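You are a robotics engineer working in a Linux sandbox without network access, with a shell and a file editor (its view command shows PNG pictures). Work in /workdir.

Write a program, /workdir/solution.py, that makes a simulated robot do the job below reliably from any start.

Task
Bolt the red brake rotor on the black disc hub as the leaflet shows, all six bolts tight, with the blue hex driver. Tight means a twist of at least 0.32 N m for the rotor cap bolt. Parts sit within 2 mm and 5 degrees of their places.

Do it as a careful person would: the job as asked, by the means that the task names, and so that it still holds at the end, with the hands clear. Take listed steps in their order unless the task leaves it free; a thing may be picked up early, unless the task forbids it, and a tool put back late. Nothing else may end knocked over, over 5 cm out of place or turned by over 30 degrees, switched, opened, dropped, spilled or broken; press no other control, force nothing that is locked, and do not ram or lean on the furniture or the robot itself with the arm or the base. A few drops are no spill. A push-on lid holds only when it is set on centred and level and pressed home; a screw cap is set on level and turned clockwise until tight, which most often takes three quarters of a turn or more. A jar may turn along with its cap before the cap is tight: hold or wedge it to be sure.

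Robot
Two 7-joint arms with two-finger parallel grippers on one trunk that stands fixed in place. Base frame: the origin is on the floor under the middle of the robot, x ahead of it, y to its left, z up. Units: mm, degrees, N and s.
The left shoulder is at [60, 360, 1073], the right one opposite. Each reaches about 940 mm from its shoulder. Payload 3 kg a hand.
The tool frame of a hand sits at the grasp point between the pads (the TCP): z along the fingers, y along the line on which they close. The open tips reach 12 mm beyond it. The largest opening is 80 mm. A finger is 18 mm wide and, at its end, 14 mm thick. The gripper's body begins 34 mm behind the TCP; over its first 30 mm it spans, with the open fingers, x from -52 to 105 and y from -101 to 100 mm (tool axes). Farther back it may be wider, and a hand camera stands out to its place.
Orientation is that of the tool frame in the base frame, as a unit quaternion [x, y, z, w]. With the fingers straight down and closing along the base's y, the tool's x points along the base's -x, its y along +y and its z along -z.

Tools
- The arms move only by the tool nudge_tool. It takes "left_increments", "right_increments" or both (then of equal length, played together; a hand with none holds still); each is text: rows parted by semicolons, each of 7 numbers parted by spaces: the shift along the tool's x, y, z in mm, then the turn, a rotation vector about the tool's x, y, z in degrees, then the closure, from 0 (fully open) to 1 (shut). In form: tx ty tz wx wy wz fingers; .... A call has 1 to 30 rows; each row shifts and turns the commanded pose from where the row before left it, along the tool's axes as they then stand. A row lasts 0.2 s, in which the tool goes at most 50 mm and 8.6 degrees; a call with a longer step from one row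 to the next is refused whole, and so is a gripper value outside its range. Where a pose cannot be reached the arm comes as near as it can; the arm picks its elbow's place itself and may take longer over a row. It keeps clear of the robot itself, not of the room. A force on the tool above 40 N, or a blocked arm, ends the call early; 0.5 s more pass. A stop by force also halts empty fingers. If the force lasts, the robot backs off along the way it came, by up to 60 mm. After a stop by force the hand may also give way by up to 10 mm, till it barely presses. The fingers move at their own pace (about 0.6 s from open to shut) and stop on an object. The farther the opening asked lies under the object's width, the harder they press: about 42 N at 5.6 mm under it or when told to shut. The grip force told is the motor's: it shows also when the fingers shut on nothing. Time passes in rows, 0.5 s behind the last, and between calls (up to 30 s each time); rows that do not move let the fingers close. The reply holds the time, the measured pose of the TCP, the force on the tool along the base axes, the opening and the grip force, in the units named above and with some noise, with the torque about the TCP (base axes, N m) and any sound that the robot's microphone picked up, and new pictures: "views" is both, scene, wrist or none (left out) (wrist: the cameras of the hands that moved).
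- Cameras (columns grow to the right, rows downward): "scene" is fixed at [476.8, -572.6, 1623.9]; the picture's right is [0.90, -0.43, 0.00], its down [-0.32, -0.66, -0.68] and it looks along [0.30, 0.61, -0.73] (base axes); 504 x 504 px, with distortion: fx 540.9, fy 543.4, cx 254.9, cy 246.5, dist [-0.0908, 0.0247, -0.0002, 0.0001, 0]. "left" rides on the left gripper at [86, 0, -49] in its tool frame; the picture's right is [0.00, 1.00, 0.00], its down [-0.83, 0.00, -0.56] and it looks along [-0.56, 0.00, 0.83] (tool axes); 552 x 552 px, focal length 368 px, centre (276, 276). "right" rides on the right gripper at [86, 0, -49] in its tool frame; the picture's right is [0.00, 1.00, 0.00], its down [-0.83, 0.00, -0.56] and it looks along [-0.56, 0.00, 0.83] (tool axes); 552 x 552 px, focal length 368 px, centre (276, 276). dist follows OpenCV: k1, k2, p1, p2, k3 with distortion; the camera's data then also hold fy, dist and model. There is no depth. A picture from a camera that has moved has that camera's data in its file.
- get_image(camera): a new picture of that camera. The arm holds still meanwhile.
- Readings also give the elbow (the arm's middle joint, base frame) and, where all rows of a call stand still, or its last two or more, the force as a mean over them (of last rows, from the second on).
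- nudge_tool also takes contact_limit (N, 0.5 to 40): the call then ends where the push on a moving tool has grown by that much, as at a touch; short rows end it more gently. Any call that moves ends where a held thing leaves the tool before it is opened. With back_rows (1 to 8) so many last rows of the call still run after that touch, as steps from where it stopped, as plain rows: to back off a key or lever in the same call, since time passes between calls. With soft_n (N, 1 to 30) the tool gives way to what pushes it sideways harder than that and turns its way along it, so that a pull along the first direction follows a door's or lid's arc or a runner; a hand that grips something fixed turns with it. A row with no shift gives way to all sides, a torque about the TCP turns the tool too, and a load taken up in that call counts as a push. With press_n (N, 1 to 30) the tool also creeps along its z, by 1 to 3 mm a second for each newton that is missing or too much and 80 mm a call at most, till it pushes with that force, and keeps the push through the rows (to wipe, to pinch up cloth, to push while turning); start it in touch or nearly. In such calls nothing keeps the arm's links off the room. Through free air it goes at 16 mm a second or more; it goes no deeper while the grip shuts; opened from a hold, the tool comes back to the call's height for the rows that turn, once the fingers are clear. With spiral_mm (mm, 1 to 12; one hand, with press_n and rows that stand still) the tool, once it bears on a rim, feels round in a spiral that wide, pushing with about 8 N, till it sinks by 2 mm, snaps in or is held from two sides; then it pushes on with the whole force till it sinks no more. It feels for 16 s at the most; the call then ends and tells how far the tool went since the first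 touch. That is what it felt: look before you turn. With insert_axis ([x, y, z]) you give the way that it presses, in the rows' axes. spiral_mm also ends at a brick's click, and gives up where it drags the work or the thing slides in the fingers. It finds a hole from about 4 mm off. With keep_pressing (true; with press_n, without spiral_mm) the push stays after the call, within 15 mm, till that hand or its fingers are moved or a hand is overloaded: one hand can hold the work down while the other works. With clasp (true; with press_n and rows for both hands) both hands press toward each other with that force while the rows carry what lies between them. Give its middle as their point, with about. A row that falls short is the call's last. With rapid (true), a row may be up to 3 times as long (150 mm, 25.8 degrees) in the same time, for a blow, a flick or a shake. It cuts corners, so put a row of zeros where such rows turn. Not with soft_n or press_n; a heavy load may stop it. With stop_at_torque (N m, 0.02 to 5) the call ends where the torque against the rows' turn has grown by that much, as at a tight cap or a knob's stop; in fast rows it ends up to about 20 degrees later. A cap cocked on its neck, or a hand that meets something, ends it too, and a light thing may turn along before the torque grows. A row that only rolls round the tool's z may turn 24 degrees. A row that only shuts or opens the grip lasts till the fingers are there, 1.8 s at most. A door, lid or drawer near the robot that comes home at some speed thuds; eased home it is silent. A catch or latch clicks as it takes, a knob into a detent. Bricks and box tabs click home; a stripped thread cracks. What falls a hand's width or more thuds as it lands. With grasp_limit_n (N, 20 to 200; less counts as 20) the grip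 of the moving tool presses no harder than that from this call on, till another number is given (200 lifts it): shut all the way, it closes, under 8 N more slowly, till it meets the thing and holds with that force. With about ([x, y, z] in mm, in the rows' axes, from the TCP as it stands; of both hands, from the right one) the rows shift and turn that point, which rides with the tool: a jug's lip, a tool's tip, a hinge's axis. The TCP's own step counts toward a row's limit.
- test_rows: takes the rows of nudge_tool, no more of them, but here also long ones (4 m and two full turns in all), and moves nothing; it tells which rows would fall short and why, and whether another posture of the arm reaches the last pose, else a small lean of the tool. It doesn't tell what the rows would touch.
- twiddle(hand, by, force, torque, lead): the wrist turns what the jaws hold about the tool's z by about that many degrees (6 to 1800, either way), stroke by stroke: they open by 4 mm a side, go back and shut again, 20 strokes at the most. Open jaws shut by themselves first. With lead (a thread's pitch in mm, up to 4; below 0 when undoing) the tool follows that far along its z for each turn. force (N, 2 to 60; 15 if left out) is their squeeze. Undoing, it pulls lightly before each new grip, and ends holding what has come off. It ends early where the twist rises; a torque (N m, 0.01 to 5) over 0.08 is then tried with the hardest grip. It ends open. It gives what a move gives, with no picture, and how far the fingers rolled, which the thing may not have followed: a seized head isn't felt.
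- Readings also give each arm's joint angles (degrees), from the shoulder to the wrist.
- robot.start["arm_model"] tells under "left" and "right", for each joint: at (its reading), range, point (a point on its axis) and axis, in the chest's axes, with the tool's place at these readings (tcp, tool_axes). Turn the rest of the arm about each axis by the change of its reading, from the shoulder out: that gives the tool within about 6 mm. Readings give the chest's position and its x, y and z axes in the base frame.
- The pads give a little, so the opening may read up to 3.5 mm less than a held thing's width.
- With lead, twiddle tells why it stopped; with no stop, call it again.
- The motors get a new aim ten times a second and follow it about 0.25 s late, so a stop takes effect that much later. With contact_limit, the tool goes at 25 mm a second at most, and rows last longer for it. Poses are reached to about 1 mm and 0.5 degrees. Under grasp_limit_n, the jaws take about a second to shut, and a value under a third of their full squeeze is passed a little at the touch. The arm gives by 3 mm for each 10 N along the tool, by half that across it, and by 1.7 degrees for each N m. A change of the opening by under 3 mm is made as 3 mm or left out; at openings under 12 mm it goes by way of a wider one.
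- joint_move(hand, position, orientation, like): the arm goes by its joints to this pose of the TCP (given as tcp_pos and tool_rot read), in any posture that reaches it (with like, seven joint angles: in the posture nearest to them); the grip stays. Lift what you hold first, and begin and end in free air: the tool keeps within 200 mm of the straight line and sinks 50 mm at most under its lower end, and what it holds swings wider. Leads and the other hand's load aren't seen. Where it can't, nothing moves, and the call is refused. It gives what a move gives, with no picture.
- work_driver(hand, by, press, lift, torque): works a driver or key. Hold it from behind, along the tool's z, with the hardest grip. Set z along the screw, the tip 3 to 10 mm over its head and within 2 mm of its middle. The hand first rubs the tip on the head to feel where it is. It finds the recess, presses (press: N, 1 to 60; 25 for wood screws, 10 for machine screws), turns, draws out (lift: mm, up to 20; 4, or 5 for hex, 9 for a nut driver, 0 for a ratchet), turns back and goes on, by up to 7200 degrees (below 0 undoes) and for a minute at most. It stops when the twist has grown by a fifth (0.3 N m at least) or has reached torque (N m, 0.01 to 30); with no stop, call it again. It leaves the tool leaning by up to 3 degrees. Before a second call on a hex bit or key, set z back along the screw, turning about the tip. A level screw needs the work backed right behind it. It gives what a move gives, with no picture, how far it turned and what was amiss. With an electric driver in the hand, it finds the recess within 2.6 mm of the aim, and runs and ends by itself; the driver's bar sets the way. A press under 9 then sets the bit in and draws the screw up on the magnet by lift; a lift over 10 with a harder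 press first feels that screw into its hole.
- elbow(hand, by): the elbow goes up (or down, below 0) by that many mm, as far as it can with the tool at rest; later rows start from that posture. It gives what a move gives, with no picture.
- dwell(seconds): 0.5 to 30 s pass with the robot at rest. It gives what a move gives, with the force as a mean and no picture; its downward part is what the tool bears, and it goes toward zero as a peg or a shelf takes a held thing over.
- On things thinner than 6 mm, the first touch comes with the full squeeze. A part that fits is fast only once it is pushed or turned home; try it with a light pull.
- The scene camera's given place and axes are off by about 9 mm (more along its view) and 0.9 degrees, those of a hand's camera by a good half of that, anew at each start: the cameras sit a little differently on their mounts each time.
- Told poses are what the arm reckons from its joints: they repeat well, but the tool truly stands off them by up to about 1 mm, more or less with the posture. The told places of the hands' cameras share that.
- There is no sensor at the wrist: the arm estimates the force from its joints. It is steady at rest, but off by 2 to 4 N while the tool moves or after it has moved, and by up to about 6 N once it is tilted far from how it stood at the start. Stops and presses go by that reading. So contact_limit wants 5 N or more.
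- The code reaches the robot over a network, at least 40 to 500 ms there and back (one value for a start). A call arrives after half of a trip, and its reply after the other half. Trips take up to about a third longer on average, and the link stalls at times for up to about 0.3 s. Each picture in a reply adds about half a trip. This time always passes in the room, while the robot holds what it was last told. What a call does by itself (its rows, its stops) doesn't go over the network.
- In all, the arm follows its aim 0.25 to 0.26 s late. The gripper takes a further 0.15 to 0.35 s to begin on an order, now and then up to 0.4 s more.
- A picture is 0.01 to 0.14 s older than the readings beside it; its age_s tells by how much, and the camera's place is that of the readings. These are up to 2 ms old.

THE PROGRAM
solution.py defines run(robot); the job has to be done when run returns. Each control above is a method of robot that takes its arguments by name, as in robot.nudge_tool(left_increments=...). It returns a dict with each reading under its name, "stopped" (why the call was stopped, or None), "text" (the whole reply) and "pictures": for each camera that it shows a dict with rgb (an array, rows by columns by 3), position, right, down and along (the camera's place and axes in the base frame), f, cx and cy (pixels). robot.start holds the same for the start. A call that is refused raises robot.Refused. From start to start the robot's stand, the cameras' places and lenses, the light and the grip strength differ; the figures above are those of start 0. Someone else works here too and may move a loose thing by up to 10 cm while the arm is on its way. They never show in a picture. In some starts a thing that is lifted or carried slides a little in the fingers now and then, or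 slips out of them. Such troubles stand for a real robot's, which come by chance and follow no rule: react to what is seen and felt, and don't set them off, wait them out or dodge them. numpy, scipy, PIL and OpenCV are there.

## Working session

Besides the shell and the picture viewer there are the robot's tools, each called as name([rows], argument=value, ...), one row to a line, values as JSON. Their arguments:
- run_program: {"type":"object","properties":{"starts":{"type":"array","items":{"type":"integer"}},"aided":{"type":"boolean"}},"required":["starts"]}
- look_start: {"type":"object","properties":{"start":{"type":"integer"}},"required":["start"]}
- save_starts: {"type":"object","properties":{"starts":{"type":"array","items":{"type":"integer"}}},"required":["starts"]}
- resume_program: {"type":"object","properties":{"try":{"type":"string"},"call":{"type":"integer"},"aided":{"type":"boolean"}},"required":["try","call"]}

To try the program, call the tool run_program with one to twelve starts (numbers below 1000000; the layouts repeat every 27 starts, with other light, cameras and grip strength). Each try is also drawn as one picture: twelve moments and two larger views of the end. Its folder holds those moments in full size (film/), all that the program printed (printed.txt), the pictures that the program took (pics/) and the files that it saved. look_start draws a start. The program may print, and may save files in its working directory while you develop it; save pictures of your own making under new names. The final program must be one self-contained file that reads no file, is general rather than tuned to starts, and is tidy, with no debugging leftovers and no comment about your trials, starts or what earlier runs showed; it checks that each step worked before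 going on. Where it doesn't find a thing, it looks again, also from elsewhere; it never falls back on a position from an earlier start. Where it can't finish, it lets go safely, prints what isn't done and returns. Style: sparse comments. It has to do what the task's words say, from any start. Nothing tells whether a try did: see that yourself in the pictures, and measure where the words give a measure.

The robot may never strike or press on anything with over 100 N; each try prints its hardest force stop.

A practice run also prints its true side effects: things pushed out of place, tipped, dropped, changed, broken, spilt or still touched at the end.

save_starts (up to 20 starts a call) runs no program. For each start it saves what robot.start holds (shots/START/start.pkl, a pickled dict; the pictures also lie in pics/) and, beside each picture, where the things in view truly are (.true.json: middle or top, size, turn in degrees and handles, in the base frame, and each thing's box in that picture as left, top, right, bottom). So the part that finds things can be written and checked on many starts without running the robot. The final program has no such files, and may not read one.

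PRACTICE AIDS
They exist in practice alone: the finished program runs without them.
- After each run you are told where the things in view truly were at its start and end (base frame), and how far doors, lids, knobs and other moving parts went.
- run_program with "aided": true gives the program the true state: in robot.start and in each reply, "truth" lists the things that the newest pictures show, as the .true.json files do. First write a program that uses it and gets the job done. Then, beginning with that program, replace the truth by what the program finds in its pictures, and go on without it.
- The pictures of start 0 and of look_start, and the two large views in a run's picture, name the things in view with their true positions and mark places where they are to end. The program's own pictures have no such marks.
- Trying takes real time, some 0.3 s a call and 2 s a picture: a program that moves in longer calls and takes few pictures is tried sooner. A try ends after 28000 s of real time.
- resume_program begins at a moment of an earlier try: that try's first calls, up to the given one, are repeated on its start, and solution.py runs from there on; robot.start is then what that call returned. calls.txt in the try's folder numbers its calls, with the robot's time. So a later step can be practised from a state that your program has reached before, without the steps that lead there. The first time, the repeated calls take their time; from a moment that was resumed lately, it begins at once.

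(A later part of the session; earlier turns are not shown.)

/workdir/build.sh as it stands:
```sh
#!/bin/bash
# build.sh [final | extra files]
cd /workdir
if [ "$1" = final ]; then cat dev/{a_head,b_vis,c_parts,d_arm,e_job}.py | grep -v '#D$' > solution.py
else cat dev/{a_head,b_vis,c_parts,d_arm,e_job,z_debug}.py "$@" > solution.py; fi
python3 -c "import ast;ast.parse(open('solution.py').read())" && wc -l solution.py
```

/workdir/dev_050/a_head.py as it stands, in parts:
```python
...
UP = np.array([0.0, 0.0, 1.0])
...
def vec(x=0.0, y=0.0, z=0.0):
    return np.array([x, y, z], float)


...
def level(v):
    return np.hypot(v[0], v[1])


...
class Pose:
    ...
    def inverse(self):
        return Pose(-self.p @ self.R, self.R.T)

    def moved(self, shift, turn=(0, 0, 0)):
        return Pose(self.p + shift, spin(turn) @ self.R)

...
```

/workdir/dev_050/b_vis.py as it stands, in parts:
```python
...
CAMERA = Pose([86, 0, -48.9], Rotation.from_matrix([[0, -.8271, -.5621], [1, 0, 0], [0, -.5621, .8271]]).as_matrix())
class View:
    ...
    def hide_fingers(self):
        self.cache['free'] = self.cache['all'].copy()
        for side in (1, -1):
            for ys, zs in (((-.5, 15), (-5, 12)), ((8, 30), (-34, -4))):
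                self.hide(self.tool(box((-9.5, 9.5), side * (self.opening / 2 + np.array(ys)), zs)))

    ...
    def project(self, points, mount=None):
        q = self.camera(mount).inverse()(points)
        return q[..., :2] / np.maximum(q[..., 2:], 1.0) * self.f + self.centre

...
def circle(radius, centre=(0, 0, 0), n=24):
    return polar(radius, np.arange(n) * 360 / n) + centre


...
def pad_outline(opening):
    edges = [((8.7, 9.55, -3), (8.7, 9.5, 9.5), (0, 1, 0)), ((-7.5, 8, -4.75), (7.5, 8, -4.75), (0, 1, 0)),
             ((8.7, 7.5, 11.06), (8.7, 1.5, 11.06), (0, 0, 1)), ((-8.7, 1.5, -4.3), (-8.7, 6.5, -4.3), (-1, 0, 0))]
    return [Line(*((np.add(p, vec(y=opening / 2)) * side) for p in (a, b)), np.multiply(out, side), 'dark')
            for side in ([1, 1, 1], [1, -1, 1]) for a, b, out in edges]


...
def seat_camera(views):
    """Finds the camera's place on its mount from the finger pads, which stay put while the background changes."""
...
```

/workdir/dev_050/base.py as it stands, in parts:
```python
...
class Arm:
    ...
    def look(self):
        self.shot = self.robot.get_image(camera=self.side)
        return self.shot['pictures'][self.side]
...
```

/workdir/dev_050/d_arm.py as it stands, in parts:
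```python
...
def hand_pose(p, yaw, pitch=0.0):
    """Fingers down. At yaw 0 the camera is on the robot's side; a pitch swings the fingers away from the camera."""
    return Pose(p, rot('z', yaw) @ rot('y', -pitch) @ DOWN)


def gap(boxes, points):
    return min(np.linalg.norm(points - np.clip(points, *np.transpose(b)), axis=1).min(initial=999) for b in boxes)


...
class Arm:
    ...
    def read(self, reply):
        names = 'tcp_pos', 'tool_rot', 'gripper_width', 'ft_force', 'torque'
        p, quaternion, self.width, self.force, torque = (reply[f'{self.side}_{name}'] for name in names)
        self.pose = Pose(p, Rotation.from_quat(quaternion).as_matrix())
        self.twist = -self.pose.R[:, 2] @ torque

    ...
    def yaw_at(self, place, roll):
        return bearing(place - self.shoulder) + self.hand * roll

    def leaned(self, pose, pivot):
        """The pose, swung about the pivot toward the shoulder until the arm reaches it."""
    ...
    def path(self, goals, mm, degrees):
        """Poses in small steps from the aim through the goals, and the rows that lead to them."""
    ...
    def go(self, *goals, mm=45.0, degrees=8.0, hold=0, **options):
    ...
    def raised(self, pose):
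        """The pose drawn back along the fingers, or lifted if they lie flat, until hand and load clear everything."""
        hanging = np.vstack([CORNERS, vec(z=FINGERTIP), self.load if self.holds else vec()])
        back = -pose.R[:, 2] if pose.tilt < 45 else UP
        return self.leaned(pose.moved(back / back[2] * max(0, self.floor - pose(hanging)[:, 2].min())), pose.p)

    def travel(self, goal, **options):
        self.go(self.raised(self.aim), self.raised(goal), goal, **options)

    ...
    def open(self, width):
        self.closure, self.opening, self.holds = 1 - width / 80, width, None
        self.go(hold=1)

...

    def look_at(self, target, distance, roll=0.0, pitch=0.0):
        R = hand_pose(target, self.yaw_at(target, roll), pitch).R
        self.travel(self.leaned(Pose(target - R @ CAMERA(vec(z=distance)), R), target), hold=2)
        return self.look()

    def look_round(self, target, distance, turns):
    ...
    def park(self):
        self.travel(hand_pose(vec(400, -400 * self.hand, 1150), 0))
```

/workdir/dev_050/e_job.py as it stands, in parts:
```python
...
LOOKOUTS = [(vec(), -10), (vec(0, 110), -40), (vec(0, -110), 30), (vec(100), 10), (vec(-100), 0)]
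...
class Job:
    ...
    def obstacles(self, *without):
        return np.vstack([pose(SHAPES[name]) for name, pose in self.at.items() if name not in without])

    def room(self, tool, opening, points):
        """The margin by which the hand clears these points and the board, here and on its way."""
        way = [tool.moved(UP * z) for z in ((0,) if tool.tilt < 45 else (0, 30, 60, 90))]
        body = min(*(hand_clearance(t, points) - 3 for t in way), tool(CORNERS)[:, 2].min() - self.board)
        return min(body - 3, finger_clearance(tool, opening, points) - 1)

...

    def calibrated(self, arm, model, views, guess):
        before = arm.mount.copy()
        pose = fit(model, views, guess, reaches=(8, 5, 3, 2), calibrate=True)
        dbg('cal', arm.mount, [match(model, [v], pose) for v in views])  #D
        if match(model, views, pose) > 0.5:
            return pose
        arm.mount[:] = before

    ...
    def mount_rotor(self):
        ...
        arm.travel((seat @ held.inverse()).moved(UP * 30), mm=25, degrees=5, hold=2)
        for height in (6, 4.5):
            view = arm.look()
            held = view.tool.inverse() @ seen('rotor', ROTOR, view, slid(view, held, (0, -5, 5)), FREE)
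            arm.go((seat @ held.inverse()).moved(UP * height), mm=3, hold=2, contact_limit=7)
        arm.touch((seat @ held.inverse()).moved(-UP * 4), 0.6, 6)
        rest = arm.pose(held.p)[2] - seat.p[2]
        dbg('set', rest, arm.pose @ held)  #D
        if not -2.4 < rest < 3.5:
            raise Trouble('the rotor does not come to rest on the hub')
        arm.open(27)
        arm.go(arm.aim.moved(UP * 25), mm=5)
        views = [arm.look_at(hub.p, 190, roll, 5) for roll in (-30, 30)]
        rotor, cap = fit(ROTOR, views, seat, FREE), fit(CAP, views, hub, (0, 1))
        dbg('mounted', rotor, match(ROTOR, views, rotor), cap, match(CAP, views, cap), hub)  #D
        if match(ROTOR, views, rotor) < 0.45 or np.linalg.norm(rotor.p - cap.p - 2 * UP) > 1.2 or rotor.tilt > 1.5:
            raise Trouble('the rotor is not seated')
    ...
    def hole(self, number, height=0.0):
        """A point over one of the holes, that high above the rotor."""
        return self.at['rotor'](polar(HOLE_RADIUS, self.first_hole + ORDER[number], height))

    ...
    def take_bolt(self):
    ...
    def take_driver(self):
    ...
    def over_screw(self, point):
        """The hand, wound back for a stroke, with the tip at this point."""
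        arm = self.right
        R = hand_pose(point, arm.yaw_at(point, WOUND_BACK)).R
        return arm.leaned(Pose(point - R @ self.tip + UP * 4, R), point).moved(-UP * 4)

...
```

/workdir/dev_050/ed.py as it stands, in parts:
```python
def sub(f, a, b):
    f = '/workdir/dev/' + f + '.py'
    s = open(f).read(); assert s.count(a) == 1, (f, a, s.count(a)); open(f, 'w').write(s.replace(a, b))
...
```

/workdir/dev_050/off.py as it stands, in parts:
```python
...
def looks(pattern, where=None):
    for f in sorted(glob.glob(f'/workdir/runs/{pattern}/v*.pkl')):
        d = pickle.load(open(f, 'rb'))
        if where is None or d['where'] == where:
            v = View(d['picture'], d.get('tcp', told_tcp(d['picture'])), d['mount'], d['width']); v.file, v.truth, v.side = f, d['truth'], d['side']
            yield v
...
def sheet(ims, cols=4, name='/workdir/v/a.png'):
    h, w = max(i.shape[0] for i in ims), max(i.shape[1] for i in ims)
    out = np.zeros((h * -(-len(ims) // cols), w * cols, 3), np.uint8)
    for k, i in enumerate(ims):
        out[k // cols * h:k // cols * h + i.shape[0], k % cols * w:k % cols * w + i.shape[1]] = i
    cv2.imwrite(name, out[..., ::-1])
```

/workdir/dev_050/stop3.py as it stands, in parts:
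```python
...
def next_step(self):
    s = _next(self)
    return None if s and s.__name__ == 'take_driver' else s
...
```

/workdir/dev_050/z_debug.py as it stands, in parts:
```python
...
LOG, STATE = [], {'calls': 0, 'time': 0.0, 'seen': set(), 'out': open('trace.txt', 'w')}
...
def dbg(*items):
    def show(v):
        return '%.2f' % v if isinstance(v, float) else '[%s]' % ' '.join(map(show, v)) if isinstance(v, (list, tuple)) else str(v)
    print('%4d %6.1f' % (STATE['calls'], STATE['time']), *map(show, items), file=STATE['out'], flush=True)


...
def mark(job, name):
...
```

View /workdir/v/a.png

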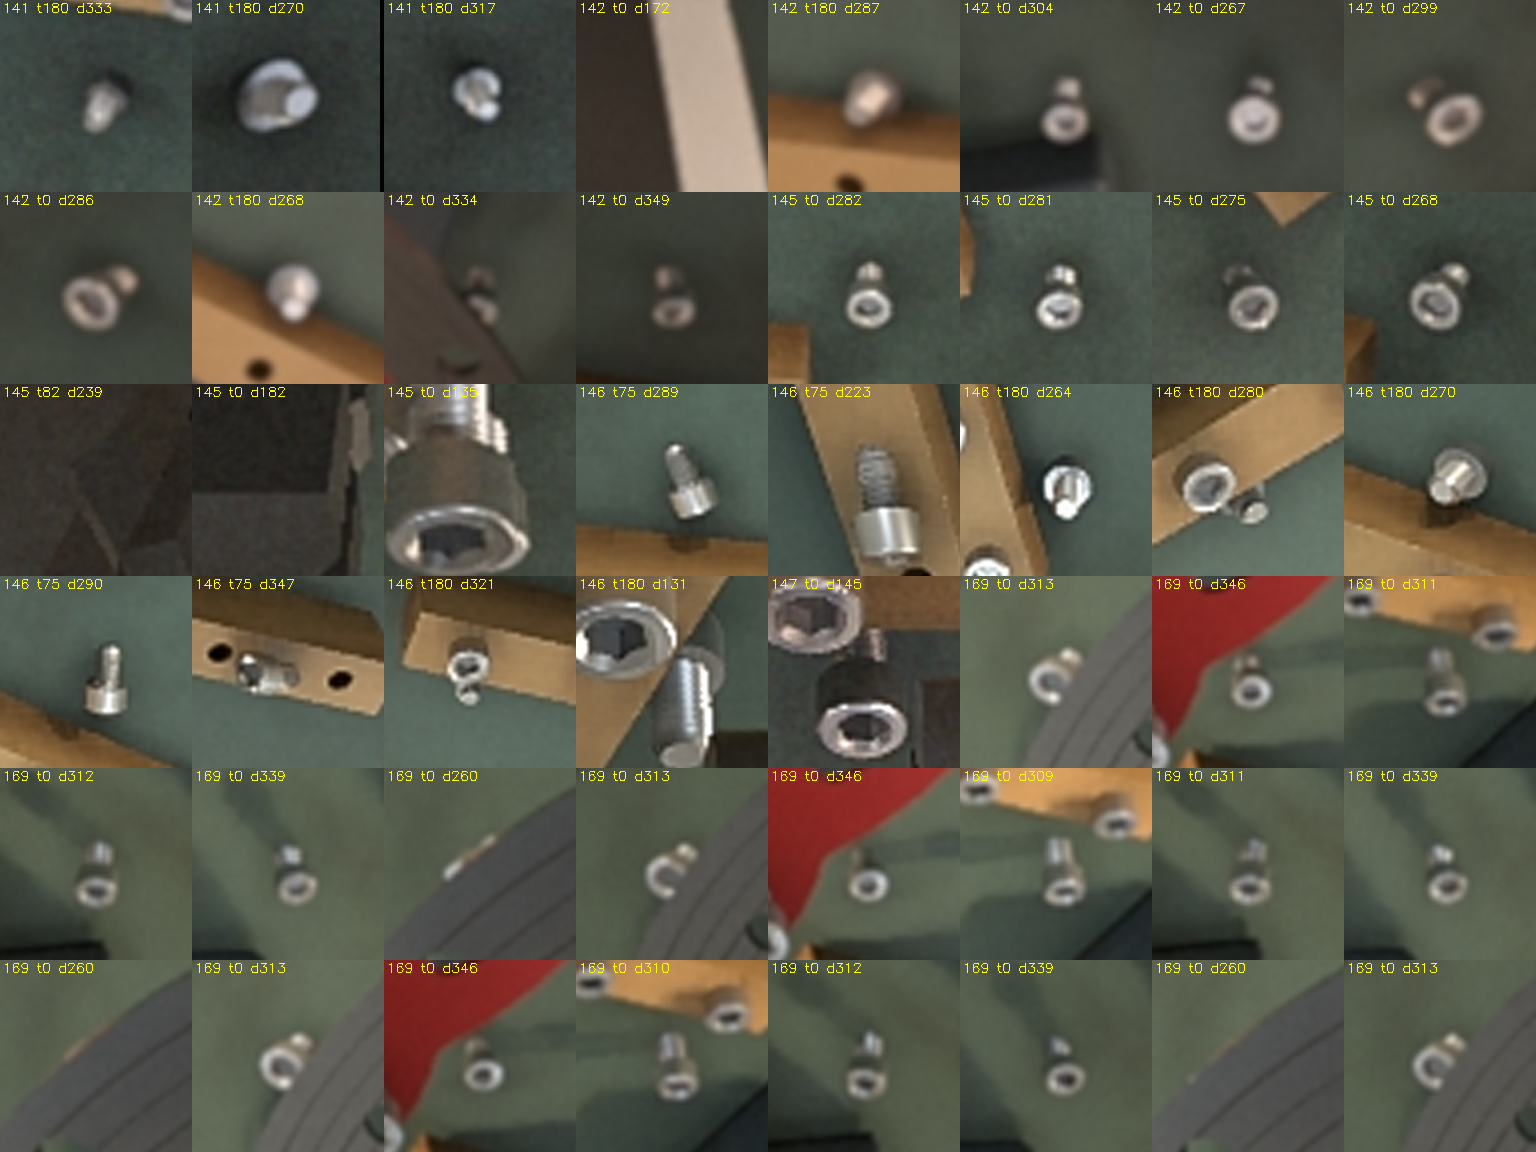

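```bash
cd /workdir; cat > /tmp/e.py <<'E'
exec(open('/workdir/dev/ed.py').read())
sub('d_arm', '''    def look_at(self, target, distance, roll=0.0, pitch=0.0):
        R = hand_pose(target, self.yaw_at(target, roll), pitch).R
        self.travel(self.leaned(Pose(target - R @ CAMERA(vec(z=distance)), R), target), hold=2)
        return self.look()
''', '''    def vantage(self, target, distance, roll=0.0, pitch=0.0):
        R = hand_pose(target, self.yaw_at(target, roll), pitch).R
        return self.leaned(Pose(target - R @ CAMERA(vec(z=distance)), R), target)

    def look_at(self, *aim):
        self.travel(self.vantage(*aim), hold=2)
        return self.look()
''')
sub('e_job', '''    def calibrated(self''', '''    def look_closely(self, p):
        """Four pictures of a point, from the sides where there is room for the hand and nothing is in the way."""
        arm, others = self.right, self.obstacles()

        def serves(aim):
            tool, sight = arm.vantage(*aim), [((-8, 8), (-8, 8), (0, aim[1] - 20))]
            return self.room(tool, arm.opening, others) > 5 and gap(sight, (tool @ CAMERA).inverse()(others)) > 0

        sides = (filter(serves, ((p, d, roll, pitch) for d in (140, 200, 260) for pitch in (0, 20))) for roll in range(-100, 190, 10))
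        aims = [aim for side in sides if (aim := next(side, None))]
        dbg('aims', [a[1:] for a in aims[::3]])  #D
        return [arm.look_at(*aims[i]) for i in np.linspace(0, len(aims) - 1, min(4, len(aims)), dtype=int)]

    def calibrated(self''')
sub('e_job', "if not -2.4 < rest < 3.5:", "if rest > 3.5:")
E
cat dev/ed.py; python3 /tmp/e.py
cat > dev/drop1.py <<'E'

import random
def drop_run(robot):
    job = Job(robot); arm = job.right
    for _ in range(12):
        if job.mounted: break
        try:
            s = job.next_step(); s(); mark(job, s.__name__)
        except Trouble as t:
            job.surveyed = False; job.left.aim, arm.aim = job.left.pose, arm.pose; dbg('TROUBLE', t)
    def sweep():
        mid = (job.at['rack'].p + job.at['hub'].p) / 2; mid[2] = job.board
        for shift, roll in ((vec(), -10), (vec(), 70), (vec(), -70), (vec(), 140), (vec(0, -110), 30), (vec(0, 130), -40)):
            arm.look_at(mid + shift, 320, roll)
    for k in range(6):
        try:
            job.take_bolt()
            mark(job, 'take_bolt')
            goal = Pose(job.hole(k) + UP * 18 - job.place.R @ job.bolt.p, job.place.R)
            poses, rows = arm.path([arm.raised(arm.aim), arm.raised(goal), goal], 30, 8)
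            at = min(random.randrange(3, 14), len(rows) - 2)
            arm.holds, arm.closure = None, 1 - 13.5 / 80
            rows = rows[:at + 3]
            text = '; '.join(' '.join(f'{v:.4f}' for v in (*row, 1.0 if i < at - 1 else 1 - 20 / 80)) for i, row in enumerate(rows))
            arm.read(robot.nudge_tool(right_increments=text)); arm.aim = arm.pose
            dbg('dropped', at, len(rows), arm.pose)
        except Trouble as t:
            dbg('TROUBLE', t); arm.aim = arm.pose
            break
    arm.open(80); sweep()
    mark(job, 'swept')
    found = {}
    for l in LOG[-6:]:
        for t in l['truth']:
            if 'cap bolt' in t['name'] and all(np.linalg.norm(np.subtract(t['centre'], c)) > 3 for c in found):
                found[tuple(t['centre'])] = t
    for t in found.values():
        dbg('LIES', t['centre'], t['yaw'], t['tilt'], 'r', level(t['centre'] - job.at['hub'].p), 'rack', job.at['rack'].inverse()(t['centre']))
        if t['centre'][2] > 700:
            try:
                job.look_closely(np.array(t['centre'], float) + np.random.uniform(-3, 3, 3))
            except Trouble as e:
                dbg('no look', e); arm.aim = arm.pose
    mark(job, 'end')
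    arm.park()
_run = drop_run
E
./build.sh dev/drop1.py
```

```text
def sub(f, a, b):
    f = '/workdir/dev/' + f + '.py'
    s = open(f).read(); assert s.count(a) == 1, (f, a, s.count(a)); open(f, 'w').write(s.replace(a, b))
def between(f, a, b, new):
    p = f'/workdir/dev/{f}.py'; s = open(p).read(); assert s.count(a) == 1, (a, s.count(a)); i = s.index(a); j = s.index(b, i); open(p, 'w').write(s[:i] + new + s[j:])
1458 solution.py
```

```bash
cd /workdir; cat > /tmp/e.py <<'E'
exec(open('/workdir/dev/ed.py').read())
sub('e_job', "def look_closely(self, p):", "def look_closely(self, p, distance, *without):")
sub('e_job', "arm, others = self.right, self.obstacles()\n\n        def serves", "arm, others = self.right, self.obstacles(*without)\n\n        def serves")
sub('e_job', "((p, d, roll, pitch) for d in (140, 200, 260) for pitch in (0, 20))", "((p, distance + d, roll, pitch) for d in (0, 60, 120) for pitch in (0, 20))")
sub('drop1', "np.random.uniform(-3, 3, 3))", "np.random.uniform(-3, 3, 3), 140)")
sub('drop1', '''    mark(job, 'end')
''', '''    mark(job, 'end')
    job.take_driver()
    mark(job, 'take_driver')
    goal = job.over_screw(job.hole(0, 28))
    poses, rows = arm.path([arm.raised(arm.aim), arm.raised(goal), goal], 30, 8)
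    at = min(random.randrange(3, 14), len(rows) - 2)
    arm.holds, arm.closure = None, 1 - 30 / 80
    text = '; '.join(' '.join(f'{v:.4f}' for v in (*row, 1.0 if i < at - 1 else 1 - 30 / 80)) for i, row in enumerate(rows[:at + 3]))
    arm.read(robot.nudge_tool(right_increments=text)); arm.aim = arm.pose
    dbg('dropped driver', at, len(rows), arm.pose)
    arm.open(80); arm.go(arm.aim.moved(UP * 40)); arm.park()
    mark(job, 'driver_dropped')
    for shift, roll in LOOKOUTS[:3]:
        arm.look_at(vec(job.at['rack'].p[0] + 80, job.at['rack'].p[1], job.board + 60) + shift, 380, roll)
    t = [t for l in LOG[-3:] for t in l['truth'] if 'blue hex' in t['name']]
    if t:
        dbg('DRIVER', t[-1])
        if t[-1]['centre'][2] > 700:
            job.look_closely(np.array(t[-1]['centre'], float), 220, 'driver')
''')
E
python3 /tmp/e.py; ./build.sh dev/drop1.py
```

```text
1476 solution.py
```

run_program(starts=[174,175,176,177,178,179,180,181,182,183,184,185], aided=true)

```text
start 174: the program crashed; ended at 1152 s after 654 calls; force stops 0; side effects: none; picture: runs/051_start174/film.png
truly, at the start (base frame, mm): red brake rotor middle [660.0, 190.0, 838.0], turned -70.0 degrees; rotor cap bolt middle [590.0, -80.0, 825.0], turned -90.0 degrees; rotor cap bolt middle [590.0, -108.0, 825.0], turned -90.0 degrees; rotor cap bolt middle [590.0, -136.0, 825.0], turned -90.0 degrees; rotor cap bolt middle [590.0, -164.0, 825.0], turned -90.0 degrees; rotor cap bolt middle [590.0, -192.0, 825.0], turned -90.0 degrees; rotor cap bolt middle [590.0, -220.0, 825.0], turned -90.0 degrees; blue hex driver middle [700.0, -170.0, 871.0], turned -90.0 degrees; black disc hub middle [685.0, 20.0, 877.0], turned -90.0 degrees; rotor job board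 middle [640.0, 20.0, 824.0], turned -90.0 degrees; green star driver middle [630.0, 479.0, 806.0], turned -90.0 degrees; rotor leaflet middle [860.0, -230.0, 933.0], turned -90.0 degrees
truly, at the end (base frame, mm): red brake rotor middle [660.0, 190.0, 838.0], turned -70.0 degrees; rotor cap bolt middle [590.0, -80.0, 825.0], turned -90.0 degrees; rotor cap bolt middle [590.0, -108.0, 825.0], turned -90.0 degrees; rotor cap bolt middle [590.0, -136.0, 825.0], turned -90.0 degrees; rotor cap bolt middle [590.0, -164.0, 825.0], turned -90.0 degrees; rotor cap bolt middle [590.0, -192.0, 825.0], turned -90.0 degrees; rotor cap bolt middle [590.0, -220.0, 825.0], turned -90.0 degrees; blue hex driver middle [700.0, -170.0, 871.0], turned -90.0 degrees; black disc hub middle [685.0, 20.0, 877.0], turned -90.0 degrees; rotor job board middle [640.0, 20.0, 824.0], turned -90.0 degrees; rotor leaflet middle [860.0, -230.0, 933.0], turned -90.0 degrees; green star driver middle [630.0, 479.0, 806.0], turned -90.0 degrees
Traceback (most recent call last):
  File "solution.py", line 1412, in run
    _run(Spy(robot))
    ~~~~^^^^^^^^^^^^
  File "solution.py", line 1429, in drop_run
    job.take_bolt()
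    ~~~~~~~~~~~~~^^
  File "solution.py", line 1048, in take_bolt
    slot, *others = sorted(self.slots, key=lambda slot: -level(rack(slot) - self.at['hub'].p))
                    ~~~~~~^^^^^^^^^^^^^^^^^^^^^^^^^^^^^^^^^^^^^^^^^^^^^^^^^^^^^^^^^^^^^^^^^^^^
  File "solution.py", line 1048, in <lambda>
    slot, *others = sorted(self.slots, key=lambda slot: -level(rack(slot) - self.at['hub'].p))
                                                                            ~~~~~~~^^^^^^^
KeyError: 'hub'

start 175: the program ran to its end; ended at 521 s after 251 calls; force stops 0; side effects: none; picture: runs/051_start175/film.png
truly, at the start (base frame, mm): red brake rotor middle [710.0, 190.0, 838.0], turned -70.0 degrees; rotor cap bolt middle [640.0, -80.0, 825.0], turned -90.0 degrees; rotor cap bolt middle [640.0, -108.0, 825.0], turned -90.0 degrees; rotor cap bolt middle [640.0, -136.0, 825.0], turned -90.0 degrees; rotor cap bolt middle [640.0, -164.0, 825.0], turned -90.0 degrees; rotor cap bolt middle [640.0, -192.0, 825.0], turned -90.0 degrees; rotor cap bolt middle [640.0, -220.0, 825.0], turned -90.0 degrees; blue hex driver middle [750.0, -170.0, 871.0], turned -90.0 degrees; black disc hub middle [735.0, 20.0, 877.0], turned -90.0 degrees; rotor job board middle [690.0, 20.0, 824.0], turned -90.0 degrees; rotor leaflet middle [910.0, -230.0, 933.0], turned -90.0 degrees; green star driver middle [680.0, 479.0, 806.0], turned -90.0 degrees
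truly, at the end (base frame, mm): red brake rotor middle [696.0, 43.0, 931.0], turned -89.0 degrees; rotor cap bolt middle [640.0, -111.0, 830.0], turned -63.0 degrees; rotor cap bolt middle [692.0, -31.0, 812.0], turned -46.0 degrees; rotor cap bolt middle [665.0, -189.0, 812.0], turned 87.0 degrees; rotor cap bolt middle [694.0, -19.0, 939.0], turned -34.0 degrees; rotor cap bolt middle [654.0, -209.0, 812.0], turned -158.0 degrees
truly, parts that move: mountain bike axle turns from 0 (shut) to 360 (open) degrees: -0 at the start, -0 to -0 on the way, -0 at the end

start 176: the program ran to its end; ended at 455 s after 235 calls; force stops 0; side effects: none; picture: runs/051_start176/film.png
truly, at the start (base frame, mm): red brake rotor middle [710.0, 140.0, 838.0], turned -70.0 degrees; rotor cap bolt middle [640.0, -130.0, 825.0], turned -90.0 degrees; rotor cap bolt middle [640.0, -158.0, 825.0], turned -90.0 degrees; rotor cap bolt middle [640.0, -186.0, 825.0], turned -90.0 degrees; rotor cap bolt middle [640.0, -214.0, 825.0], turned -90.0 degrees; rotor cap bolt middle [640.0, -242.0, 825.0], turned -90.0 degrees; rotor cap bolt middle [640.0, -270.0, 825.0], turned -90.0 degrees; blue hex driver middle [750.0, -220.0, 871.0], turned -90.0 degrees; black disc hub middle [735.0, -30.0, 877.0], turned -90.0 degrees; rotor job board middle [690.0, -30.0, 824.0], turned -90.0 degrees; green star driver middle [680.0, 429.0, 806.0], turned -90.0 degrees
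truly, at the end (base frame, mm): red brake rotor middle [735.0, -30.0, 931.0], turned -90.0 degrees; rotor cap bolt middle [675.0, -79.0, 939.0], turned -143.0 degrees; rotor cap bolt middle [675.0, -115.0, 812.0], turned -119.0 degrees; rotor cap bolt middle [672.0, -227.0, 812.0], turned 97.0 degrees; rotor cap bolt middle [639.0, -230.0, 833.0], turned 88.0 degrees; rotor cap bolt middle [704.0, -114.0, 815.0], turned -47.0 degrees; rotor cap bolt middle [629.0, -270.0, 815.0], turned -90.0 degrees; green star driver middle [680.0, 429.0, 806.0], turned -90.0 degrees
truly, parts that move: mountain bike axle turns from 0 (shut) to 360 (open) degrees: -0 at the start, -0 to -0 on the way, -0 at the end

start 177: the program ran to its end; ended at 456 s after 240 calls; force stops 1, the hardest at 40 N; side effects: blue driver on the floor; picture: runs/051_start177/film.png
truly, at the start (base frame, mm): red brake rotor middle [810.0, 140.0, 838.0], turned -70.0 degrees; rotor cap bolt middle [740.0, -130.0, 825.0], turned -90.0 degrees; rotor cap bolt middle [740.0, -158.0, 825.0], turned -90.0 degrees; rotor cap bolt middle [740.0, -186.0, 825.0], turned -90.0 degrees; rotor cap bolt middle [740.0, -214.0, 825.0], turned -90.0 degrees; rotor cap bolt middle [740.0, -242.0, 825.0], turned -90.0 degrees; rotor cap bolt middle [740.0, -270.0, 825.0], turned -90.0 degrees
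truly, at the end (base frame, mm): red brake rotor middle [709.0, 1.0, 931.0], turned -91.0 degrees; rotor cap bolt middle [740.0, -130.0, 825.0], turned -96.0 degrees; rotor cap bolt middle [656.0, -167.0, 803.0], turned -79.0 degrees; rotor cap bolt middle [729.0, -92.0, 812.0], turned 71.0 degrees; rotor cap bolt middle [719.0, -99.0, 812.0], turned -94.0 degrees; rotor cap bolt middle [655.0, -179.0, 803.0], turned 163.0 degrees; rotor cap bolt middle [719.0, -130.0, 812.0], turned -32.0 degrees

start 178: the program ran to its end; ended at 547 s after 238 calls; force stops 0; side effects: none; picture: runs/051_start178/film.png
truly, at the start (base frame, mm): red brake rotor middle [760.0, 190.0, 838.0], turned -70.0 degrees; rotor cap bolt middle [690.0, -80.0, 825.0], turned -90.0 degrees; rotor cap bolt middle [690.0, -108.0, 825.0], turned -90.0 degrees; rotor cap bolt middle [690.0, -136.0, 825.0], turned -90.0 degrees; rotor cap bolt middle [690.0, -164.0, 825.0], turned -90.0 degrees; rotor cap bolt middle [690.0, -192.0, 825.0], turned -90.0 degrees; rotor cap bolt middle [690.0, -220.0, 825.0], turned -90.0 degrees; blue hex driver middle [800.0, -170.0, 871.0], turned -90.0 degrees; black disc hub middle [785.0, 20.0, 877.0], turned -90.0 degrees; rotor job board middle [740.0, 20.0, 824.0], turned -90.0 degrees; rotor leaflet middle [960.0, -230.0, 933.0], turned -90.0 degrees; green star driver middle [730.0, 479.0, 806.0], turned -90.0 degrees
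truly, at the end (base frame, mm): red brake rotor middle [659.0, 50.0, 931.0], turned -90.0 degrees; rotor cap bolt middle [690.0, -80.0, 825.0], turned -90.0 degrees; rotor cap bolt middle [691.0, -104.0, 833.0], turned -91.0 degrees; rotor cap bolt middle [665.0, -156.0, 812.0], turned -80.0 degrees; rotor cap bolt middle [685.0, -54.0, 815.0], turned -49.0 degrees; rotor cap bolt middle [659.0, -175.0, 812.0], turned 106.0 degrees

start 179: the program ran to its end; ended at 451 s after 219 calls; force stops 0; side effects: none; picture: runs/051_start179/film.png
truly, at the start (base frame, mm): red brake rotor middle [660.0, 190.0, 838.0], turned -70.0 degrees; rotor cap bolt middle [590.0, -80.0, 825.0], turned -90.0 degrees; rotor cap bolt middle [590.0, -108.0, 825.0], turned -90.0 degrees; rotor cap bolt middle [590.0, -136.0, 825.0], turned -90.0 degrees; rotor cap bolt middle [590.0, -164.0, 825.0], turned -90.0 degrees; rotor cap bolt middle [590.0, -192.0, 825.0], turned -90.0 degrees; rotor cap bolt middle [590.0, -220.0, 825.0], turned -90.0 degrees; blue hex driver middle [700.0, -170.0, 871.0], turned -90.0 degrees; black disc hub middle [685.0, 20.0, 877.0], turned -90.0 degrees; rotor job board middle [640.0, 20.0, 824.0], turned -90.0 degrees; green star driver middle [630.0, 479.0, 806.0], turned -90.0 degrees
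truly, at the end (base frame, mm): red brake rotor middle [685.0, 20.0, 931.0], turned -90.0 degrees; rotor cap bolt middle [590.0, -80.0, 825.0], turned -90.0 degrees; rotor cap bolt middle [590.0, -108.0, 825.0], turned -90.0 degrees; rotor cap bolt middle [627.0, -66.0, 815.0], turned -60.0 degrees; rotor cap bolt middle [636.0, -29.0, 936.0], turned -88.0 degrees; rotor cap bolt middle [619.0, -133.0, 815.0], turned -70.0 degrees; rotor cap bolt middle [564.0, -219.0, 812.0], turned -90.0 degrees; green star driver middle [630.0, 479.0, 806.0], turned -90.0 degrees; blue hex driver middle [698.0, -170.0, 871.0], turned -90.0 degrees

start 180: the program ran to its end; ended at 451 s after 239 calls; force stops 0; side effects: none; picture: runs/051_start180/film.png
truly, at the start (base frame, mm): red brake rotor middle [710.0, 190.0, 838.0], turned -70.0 degrees; rotor cap bolt middle [640.0, -80.0, 825.0], turned -90.0 degrees; rotor cap bolt middle [640.0, -108.0, 825.0], turned -90.0 degrees; rotor cap bolt middle [640.0, -136.0, 825.0], turned -90.0 degrees; rotor cap bolt middle [640.0, -164.0, 825.0], turned -90.0 degrees; rotor cap bolt middle [640.0, -192.0, 825.0], turned -90.0 degrees; rotor cap bolt middle [640.0, -220.0, 825.0], turned -90.0 degrees; blue hex driver middle [750.0, -170.0, 871.0], turned -90.0 degrees; rotor job board middle [690.0, 20.0, 824.0], turned -90.0 degrees; black disc hub middle [735.0, 20.0, 877.0], turned -90.0 degrees; rotor leaflet middle [910.0, -230.0, 933.0], turned -90.0 degrees
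truly, at the end (base frame, mm): red brake rotor middle [699.0, 39.0, 931.0], turned -90.0 degrees; rotor cap bolt middle [640.0, -80.0, 825.0], turned -90.0 degrees; rotor cap bolt middle [652.0, -95.0, 815.0], turned -60.0 degrees; rotor cap bolt middle [654.0, -144.0, 812.0], turned -58.0 degrees; rotor cap bolt middle [673.0, -92.0, 812.0], turned 14.0 degrees; rotor cap bolt middle [627.0, -196.0, 812.0], turned -46.0 degrees; green star driver middle [680.0, 479.0, 806.0], turned -90.0 degrees
truly, parts that move: mountain bike axle turns from 0 (shut) to 360 (open) degrees: -0 at the start, -0 to -0 on the way, -0 at the end

start 181: the program ran to its end; ended at 478 s after 234 calls; force stops 0; side effects: none; picture: runs/051_start181/film.png
truly, at the start (base frame, mm): red brake rotor middle [710.0, 140.0, 838.0], turned -70.0 degrees; rotor cap bolt middle [640.0, -130.0, 825.0], turned -90.0 degrees; rotor cap bolt middle [640.0, -158.0, 825.0], turned -90.0 degrees; rotor cap bolt middle [640.0, -186.0, 825.0], turned -90.0 degrees; rotor cap bolt middle [640.0, -214.0, 825.0], turned -90.0 degrees; rotor cap bolt middle [640.0, -242.0, 825.0], turned -90.0 degrees; rotor cap bolt middle [640.0, -270.0, 825.0], turned -90.0 degrees; black disc hub middle [735.0, -30.0, 877.0], turned -90.0 degrees; blue hex driver middle [750.0, -220.0, 871.0], turned -90.0 degrees; green star driver middle [680.0, 429.0, 806.0], turned -90.0 degrees; rotor job board middle [690.0, -30.0, 824.0], turned -90.0 degrees
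truly, at the end (base frame, mm): red brake rotor middle [735.0, -30.0, 931.0], turned -88.0 degrees; rotor cap bolt middle [623.0, -135.0, 815.0], turned -90.0 degrees; rotor cap bolt middle [806.0, -211.0, 812.0], turned 100.0 degrees; rotor cap bolt middle [686.0, 45.0, 815.0], turned -148.0 degrees; rotor cap bolt middle [666.0, -191.0, 815.0], turned -106.0 degrees; rotor cap bolt middle [695.0, -133.0, 815.0], turned -53.0 degrees; rotor cap bolt middle [720.0, -110.0, 812.0], turned -130.0 degrees
truly, parts that move: mountain bike axle turns from 0 (shut) to 360 (open) degrees: -0 at the start, -0 to -0 on the way, -0 at the end

start 182: the program ran to its end; ended at 415 s after 203 calls; force stops 0; side effects: blue driver on the floor; picture: runs/051_start182/film.png
truly, at the start (base frame, mm): red brake rotor middle [810.0, 140.0, 838.0], turned -70.0 degrees; rotor cap bolt middle [740.0, -130.0, 825.0], turned -90.0 degrees; rotor cap bolt middle [740.0, -158.0, 825.0], turned -90.0 degrees; rotor cap bolt middle [740.0, -186.0, 825.0], turned -90.0 degrees; rotor cap bolt middle [740.0, -214.0, 825.0], turned -90.0 degrees; rotor cap bolt middle [740.0, -242.0, 825.0], turned -90.0 degrees; rotor cap bolt middle [740.0, -270.0, 825.0], turned -90.0 degrees; blue hex driver middle [850.0, -220.0, 871.0], turned -90.0 degrees; rotor job board middle [790.0, -30.0, 824.0], turned -90.0 degrees
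truly, at the end (base frame, mm): red brake rotor middle [709.0, 4.0, 931.0], turned -90.0 degrees; rotor cap bolt middle [740.0, -130.0, 825.0], turned -90.0 degrees; rotor cap bolt middle [740.0, -158.0, 825.0], turned -90.0 degrees; rotor cap bolt middle [740.0, -214.0, 825.0], turned -90.0 degrees; rotor cap bolt middle [735.0, -194.0, 830.0], turned -9.0 degrees; rotor cap bolt middle [741.0, -270.0, 825.0], turned -90.0 degrees

start 183: the program crashed; ended at 458 s after 231 calls; force stops 0; side effects: none; picture: runs/051_start183/film.png
truly, at the start (base frame, mm): red brake rotor middle [760.0, 190.0, 838.0], turned -70.0 degrees; rotor cap bolt middle [690.0, -80.0, 825.0], turned -90.0 degrees; rotor cap bolt middle [690.0, -108.0, 825.0], turned -90.0 degrees; rotor cap bolt middle [690.0, -136.0, 825.0], turned -90.0 degrees; rotor cap bolt middle [690.0, -164.0, 825.0], turned -90.0 degrees; rotor cap bolt middle [690.0, -192.0, 825.0], turned -90.0 degrees; rotor cap bolt middle [690.0, -220.0, 825.0], turned -90.0 degrees; blue hex driver middle [800.0, -170.0, 871.0], turned -90.0 degrees
truly, at the end (base frame, mm): red brake rotor middle [660.0, 51.0, 931.0], turned -90.0 degrees; rotor cap bolt middle [646.0, 27.0, 939.0], turned -137.0 degrees; rotor cap bolt middle [680.0, 22.0, 939.0], turned -110.0 degrees; rotor cap bolt middle [642.0, -101.0, 812.0], turned -126.0 degrees; rotor cap bolt middle [689.0, -164.0, 825.0], turned -90.0 degrees; rotor cap bolt middle [681.0, -18.0, 815.0], turned -39.0 degrees; rotor cap bolt middle [689.0, -220.0, 825.0], turned -85.0 degrees; blue hex driver middle [800.0, -171.0, 871.0], turned -90.0 degrees; rotor leaflet middle [960.0, -230.0, 933.0], turned -90.0 degrees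; rotor job board middle [740.0, 20.0, 824.0], turned -90.0 degrees; black disc hub middle [660.0, 51.0, 877.0], turned -90.0 degrees; wavy brake rotor middle [1184.0, -251.0, 1172.0], turned -88.0 degrees; slotted brake rotor middle [1125.0, 75.0, 801.0], turned -80.0 degrees
truly, parts that move: mountain bike axle turns from 0 (shut) to 360 (open) degrees: -0 at the start, -0 to -0 on the way, -0 at the end
Traceback (most recent call last):
  File "solution.py", line 1412, in run
    _run(Spy(robot))
    ~~~~^^^^^^^^^^^^
  File "solution.py", line 1457, in drop_run
    job.take_driver()
    ~~~~~~~~~~~~~~~^^
  File "solution.py", line 1163, in take_driver
    arm.go(*(arm.leaned(grip.moved(UP * z), tip + UP * z) for z in (20, 40, 64)), mm=6, hold=2)
    ~~~~~~^^^^^^^^^^^^^^^^^^^^^^^^^^^^^^^^^^^^^^^^^^^^^^^^^^^^^^^^^^^^^^^^^^^^^^^^^^^^^^^^^^^^^
  File "solution.py", line 583, in go
    if self.send(rows[first:first + 30], **options):
       ~~~~~~~~~^^^^^^^^^^^^^^^^^^^^^^^^^^^^^^^^^^^
  File "solution.py", line 1352, in send
    return _send(self, rows, **options)
  File "solution.py", line 562, in send
    raise Trouble(f'the {lost} is not in the fingers')
<run_path>.Trouble: the driver is not in the fingers

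start 184: the program ran to its end; ended at 504 s after 216 calls; force stops 0; side effects: none; picture: runs/051_start184/film.png
truly, at the start (base frame, mm): red brake rotor middle [710.0, 140.0, 838.0], turned -70.0 degrees; rotor cap bolt middle [640.0, -130.0, 825.0], turned -90.0 degrees; rotor cap bolt middle [640.0, -158.0, 825.0], turned -90.0 degrees; rotor cap bolt middle [640.0, -186.0, 825.0], turned -90.0 degrees; rotor cap bolt middle [640.0, -214.0, 825.0], turned -90.0 degrees; rotor cap bolt middle [640.0, -242.0, 825.0], turned -90.0 degrees; rotor cap bolt middle [640.0, -270.0, 825.0], turned -90.0 degrees; blue hex driver middle [750.0, -220.0, 871.0], turned -90.0 degrees
truly, at the end (base frame, mm): red brake rotor middle [735.0, -30.0, 931.0], turned -90.0 degrees; rotor cap bolt middle [640.0, -130.0, 825.0], turned -90.0 degrees; rotor cap bolt middle [640.0, -158.0, 825.0], turned -90.0 degrees; rotor cap bolt middle [642.0, -174.0, 830.0], turned -46.0 degrees; rotor cap bolt middle [701.0, -67.0, 832.0], turned -28.0 degrees; rotor cap bolt middle [759.0, -138.0, 812.0], turned 11.0 degrees; rotor cap bolt middle [640.0, -270.0, 825.0], turned -90.0 degrees; green star driver middle [680.0, 429.0, 806.0], turned -90.0 degrees
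truly, parts that move: wheel cassette turns from 0 (shut) to 360 (open) degrees: -0 at the start, -0 to -0 on the way, -0 at the end

start 185: the program ran to its end; ended at 469 s after 245 calls; force stops 0; side effects: blue driver on the floor; picture: runs/051_start185/film.png
truly, at the start (base frame, mm): red brake rotor middle [810.0, 140.0, 838.0], turned -70.0 degrees; rotor cap bolt middle [740.0, -130.0, 825.0], turned -90.0 degrees; rotor cap bolt middle [740.0, -158.0, 825.0], turned -90.0 degrees; rotor cap bolt middle [740.0, -186.0, 825.0], turned -90.0 degrees; rotor cap bolt middle [740.0, -214.0, 825.0], turned -90.0 degrees; rotor cap bolt middle [740.0, -242.0, 825.0], turned -90.0 degrees; rotor cap bolt middle [740.0, -270.0, 825.0], turned -90.0 degrees; rotor job board middle [790.0, -30.0, 824.0], turned -90.0 degrees; black disc hub middle [835.0, -30.0, 877.0], turned -90.0 degrees; green star driver middle [780.0, 429.0, 806.0], turned -90.0 degrees; blue hex driver middle [850.0, -220.0, 871.0], turned -90.0 degrees
truly, at the end (base frame, mm): red brake rotor middle [709.0, 2.0, 931.0], turned -90.0 degrees; rotor cap bolt middle [726.0, -106.0, 815.0], turned -159.0 degrees; rotor cap bolt middle [716.0, -71.0, 812.0], turned -169.0 degrees; rotor cap bolt middle [711.0, -90.0, 815.0], turned -48.0 degrees; rotor cap bolt middle [652.0, -140.0, 803.0], turned 80.0 degrees; rotor cap bolt middle [728.0, -175.0, 815.0], turned -62.0 degrees
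```

```bash
cd /workdir; grep -v "TRUE\| go \| look " runs/051_start174/trace.txt | cut -c1-170 | head -30; grep -h -E "dropped driver|DRIVER" runs/051_start*/trace.txt | cut -c12-220; tail -8 runs/051_start183/trace.txt | cut -c1-220
```

```text
  14   24.1 hunted <659.92 189.17 837.98 y-9.95 t0.64>
  14   24.1 cal [-3.44 -0.34  7.87  0.16  0.21  0.23] [0.89 0.91 0.87]
  14   24.1 rotor <659.95 189.61 838.07 y-10.01 t0.00>
  23   43.1 cal [ 6.71 -6.29  8.72 -0.31 -1.33  1.16] [0.82 0.64 0.89]
  23   43.1 rack <588.32 -152.17 822.50 y-1.47 t0.00>
  31   57.8 handle <696.10 -169.77 920.00 y-91.74 t0.00> 0.48
  37   66.3 handle <696.12 -169.63 919.83 y88.24 t0.00> 0.48
  43   74.8 handle <697.08 -169.36 918.84 y88.72 t0.00> 0.46
  49   83.9 handle <696.89 -169.47 918.89 y-91.17 t0.00> 0.46
  49   83.9 TROUBLE the driver was not found
  63  106.9 hunted <660.00 189.31 837.12 y-10.61 t0.07>
  63  106.9 rotor <659.88 189.52 838.14 y-10.04 t0.11>
 104  181.8 TROUBLE the rack was not found
 118  204.5 hunted <659.81 189.45 837.34 y-7.57 t0.19>
 118  204.5 rotor <659.95 189.57 838.06 y-10.02 t0.14>
 159  278.3 TROUBLE the rack was not found
 173  301.1 hunted <659.52 189.12 837.64 y-11.55 t0.47>
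 173  301.1 rotor <659.86 189.52 838.12 y-10.02 t0.14>
 214  375.7 TROUBLE the rack was not found
 228  397.9 hunted <660.16 189.56 837.25 y-12.06 t0.11>
 228  397.9 rotor <660.03 189.77 838.00 y-10.03 t0.17>
 269  472.0 TROUBLE the rack was not found
 283  494.5 hunted <660.06 189.58 837.08 y-12.89 t0.14>
 283  494.5 rotor <659.95 189.75 837.94 y-10.03 t0.19>
 324  569.0 TROUBLE the rack was not found
 338  593.5 hunted <660.08 189.40 837.57 y-11.08 t0.19>
 338  593.5 rotor <659.92 189.62 838.14 y-10.04 t0.08>
 379  668.6 TROUBLE the rack was not found
 393  691.2 hunted <659.95 189.55 837.11 y-12.08 t0.40>
 393  691.2 rotor <659.89 189.84 838.16 y-9.99 t0.11>
 dropped driver 9 21 <722.20 -75.20 1080.80 y-26.93 t0.23>
 DRIVER {'name': 'blue hex driver', 'centre': [783.0, -42.0, 827.0], 'size': [78.0, 17.0, 124.0], 'yaw': 15.0, 'tilt': 85, 'foot_top_z': [801.0, 853.0]}
 dropped driver 7 20 <744.40 -153.20 1081.80 y-42.09 t0.11>
 DRIVER {'name': 'blue hex driver', 'centre': [760.0, -135.0, 837.0], 'size': [78.0, 17.0, 124.0], 'yaw': 17.0, 'tilt': 90, 'foot_top_z': [829.0, 846.0]}
 dropped driver 8 21 <779.70 -134.50 1080.20 y-36.56 t3.39>
 dropped driver 11 21 <711.20 -45.00 1080.20 y-9.98 t0.16>
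 DRIVER {'name': 'blue hex driver', 'centre': [722.0, -66.0, 825.0], 'size': [78.0, 17.0, 124.0], 'yaw': 18.0, 'tilt': 77, 'foot_top_z': [800.0, 849.0]}
 dropped driver 3 21 <698.50 -150.10 1080.70 y-73.99 t0.11>
 DRIVER {'name': 'blue hex driver', 'centre': [698.0, -170.0, 871.0], 'size': [78.0, 17.0, 124.0], 'yaw': -90.0, 'tilt': 2, 'foot_top_z': [809.0, 933.0]}
 dropped driver 10 21 <719.30 -64.60 1082.20 y-19.23 t0.41>
 DRIVER {'name': 'blue hex driver', 'centre': [732.0, -96.0, 820.0], 'size': [78.0, 17.0, 124.0], 'yaw': 22.0, 'tilt': 93, 'foot_top_z': [809.0, 832.0]}
 dropped driver 5 20 <745.90 -175.80 1080.70 y-58.00 t0.11>
 DRIVER {'name': 'blue hex driver', 'centre': [769.0, -144.0, 825.0], 'size': [78.0, 17.0, 124.0], 'yaw': -8.0, 'tilt': 77, 'foot_top_z': [801.0, 849.0]}
 dropped driver 13 21 <739.80 -71.00 1080.90 y2.52 t1.53>
 dropped driver 7 20 <744.10 -153.30 1081.00 y-42.09 t0.41>
 DRIVER {'name': 'blue hex driver', 'centre': [798.0, -103.0, 837.0], 'size': [78.0, 17.0, 124.0], 'yaw': 15.0, 'tilt': 90, 'foot_top_z': [829.0, 846.0]}
 dropped driver 10 21 <763.90 -110.20 1080.50 y-20.89 t2.84>
 225  445.8     r go 1 <714.20 -211.70 939.60 y12.63 t0.23> e [-0.25  0.1   0.05] f [0.70 0.70 1.70] tw 0.22 w 40.00 g 0.00  
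 226  449.9     r go 17 <800.30 -170.20 963.50 y-90.08 t0.16> e [-0.21 -0.12  0.51] f [-0.90 0.60 1.60] tw 0.14 w 40.00 g 0.10  
 227  449.9     look 66 e [-0.21 -0.12  0.51] [-0.03  0.25  0.02]
 227  449.9 seen driver <800.29 -170.43 922.99 y-90.10 t0.00> 0.93 moved [-0.22 -0.36  0.  ] tried 0
 228  452.7     r go 9 <800.90 -170.30 922.40 y-90.08 t0.16> e [ 0.61  0.13 -0.59] f [-0.20 0.10 1.40] tw 0.16 w 40.00 g 0.00  
 229  454.0     r go 1 <800.90 -170.40 922.70 y-90.08 t0.16> e [ 0.61  0.03 -0.29] f [-0.50 0.20 2.20] tw 0.15 w 17.00 g 34.80  
 230  454.9     r go 1 <800.80 -170.50 922.70 y-90.08 t0.16> e [ 0.51 -0.07 -0.29] f [-0.40 0.20 2.20] tw 0.15 w 17.00 g 35.10  
 231  457.7     r go 14 <800.30 -170.30 981.70 y-90.08 t0.11> e [0. 0. 0.] f [-1.20 0.80 1.70] tw 0.20 w 0.00 g 27.60 stopped in row 12 (right hand): the held thing left the tool; the commanded pose is now the measured 
```

```bash
cd /workdir; grep -h " cal " runs/05[01]_start*/trace.txt runs/046*/trace.txt | cut -c12-100 | awk 'NR<=1000' | sort -k2 | head -0; cat > /tmp/a.py <<'E'
exec(open('/workdir/dev/off.py').read())
vs = [v for v in looks('051_start174') if v.side == 'right']
print([v.file[-7:-4] for v in vs[:8]])
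views = vs[1:4]
m = np.zeros(6)
for v in views: v.mount = m; v.hide_fingers()
seat_camera(views); print(m)
ims = []
for v in views:
    im = cv2.resize(np.clip(v.rgb * 1.8, 0, 255).astype(np.uint8), None, fx=2, fy=2, interpolation=cv2.INTER_CUBIC)
    for l in pad_outline(v.opening):
        for uv in v.project(v.tool(l.points)):
            cv2.circle(im, tuple(np.round((uv + .5) * 2 - .5).astype(int)), 1, (0, 255, 0), -1)
    ims.append(im[500:1104])
sheet(ims, 1)
E
python3 /tmp/a.py
```

```text
['005', '006', '007', '008', '009', '010', '011', '012']
[ 3.33 -6.25  8.16  0.    0.    0.  ]
```

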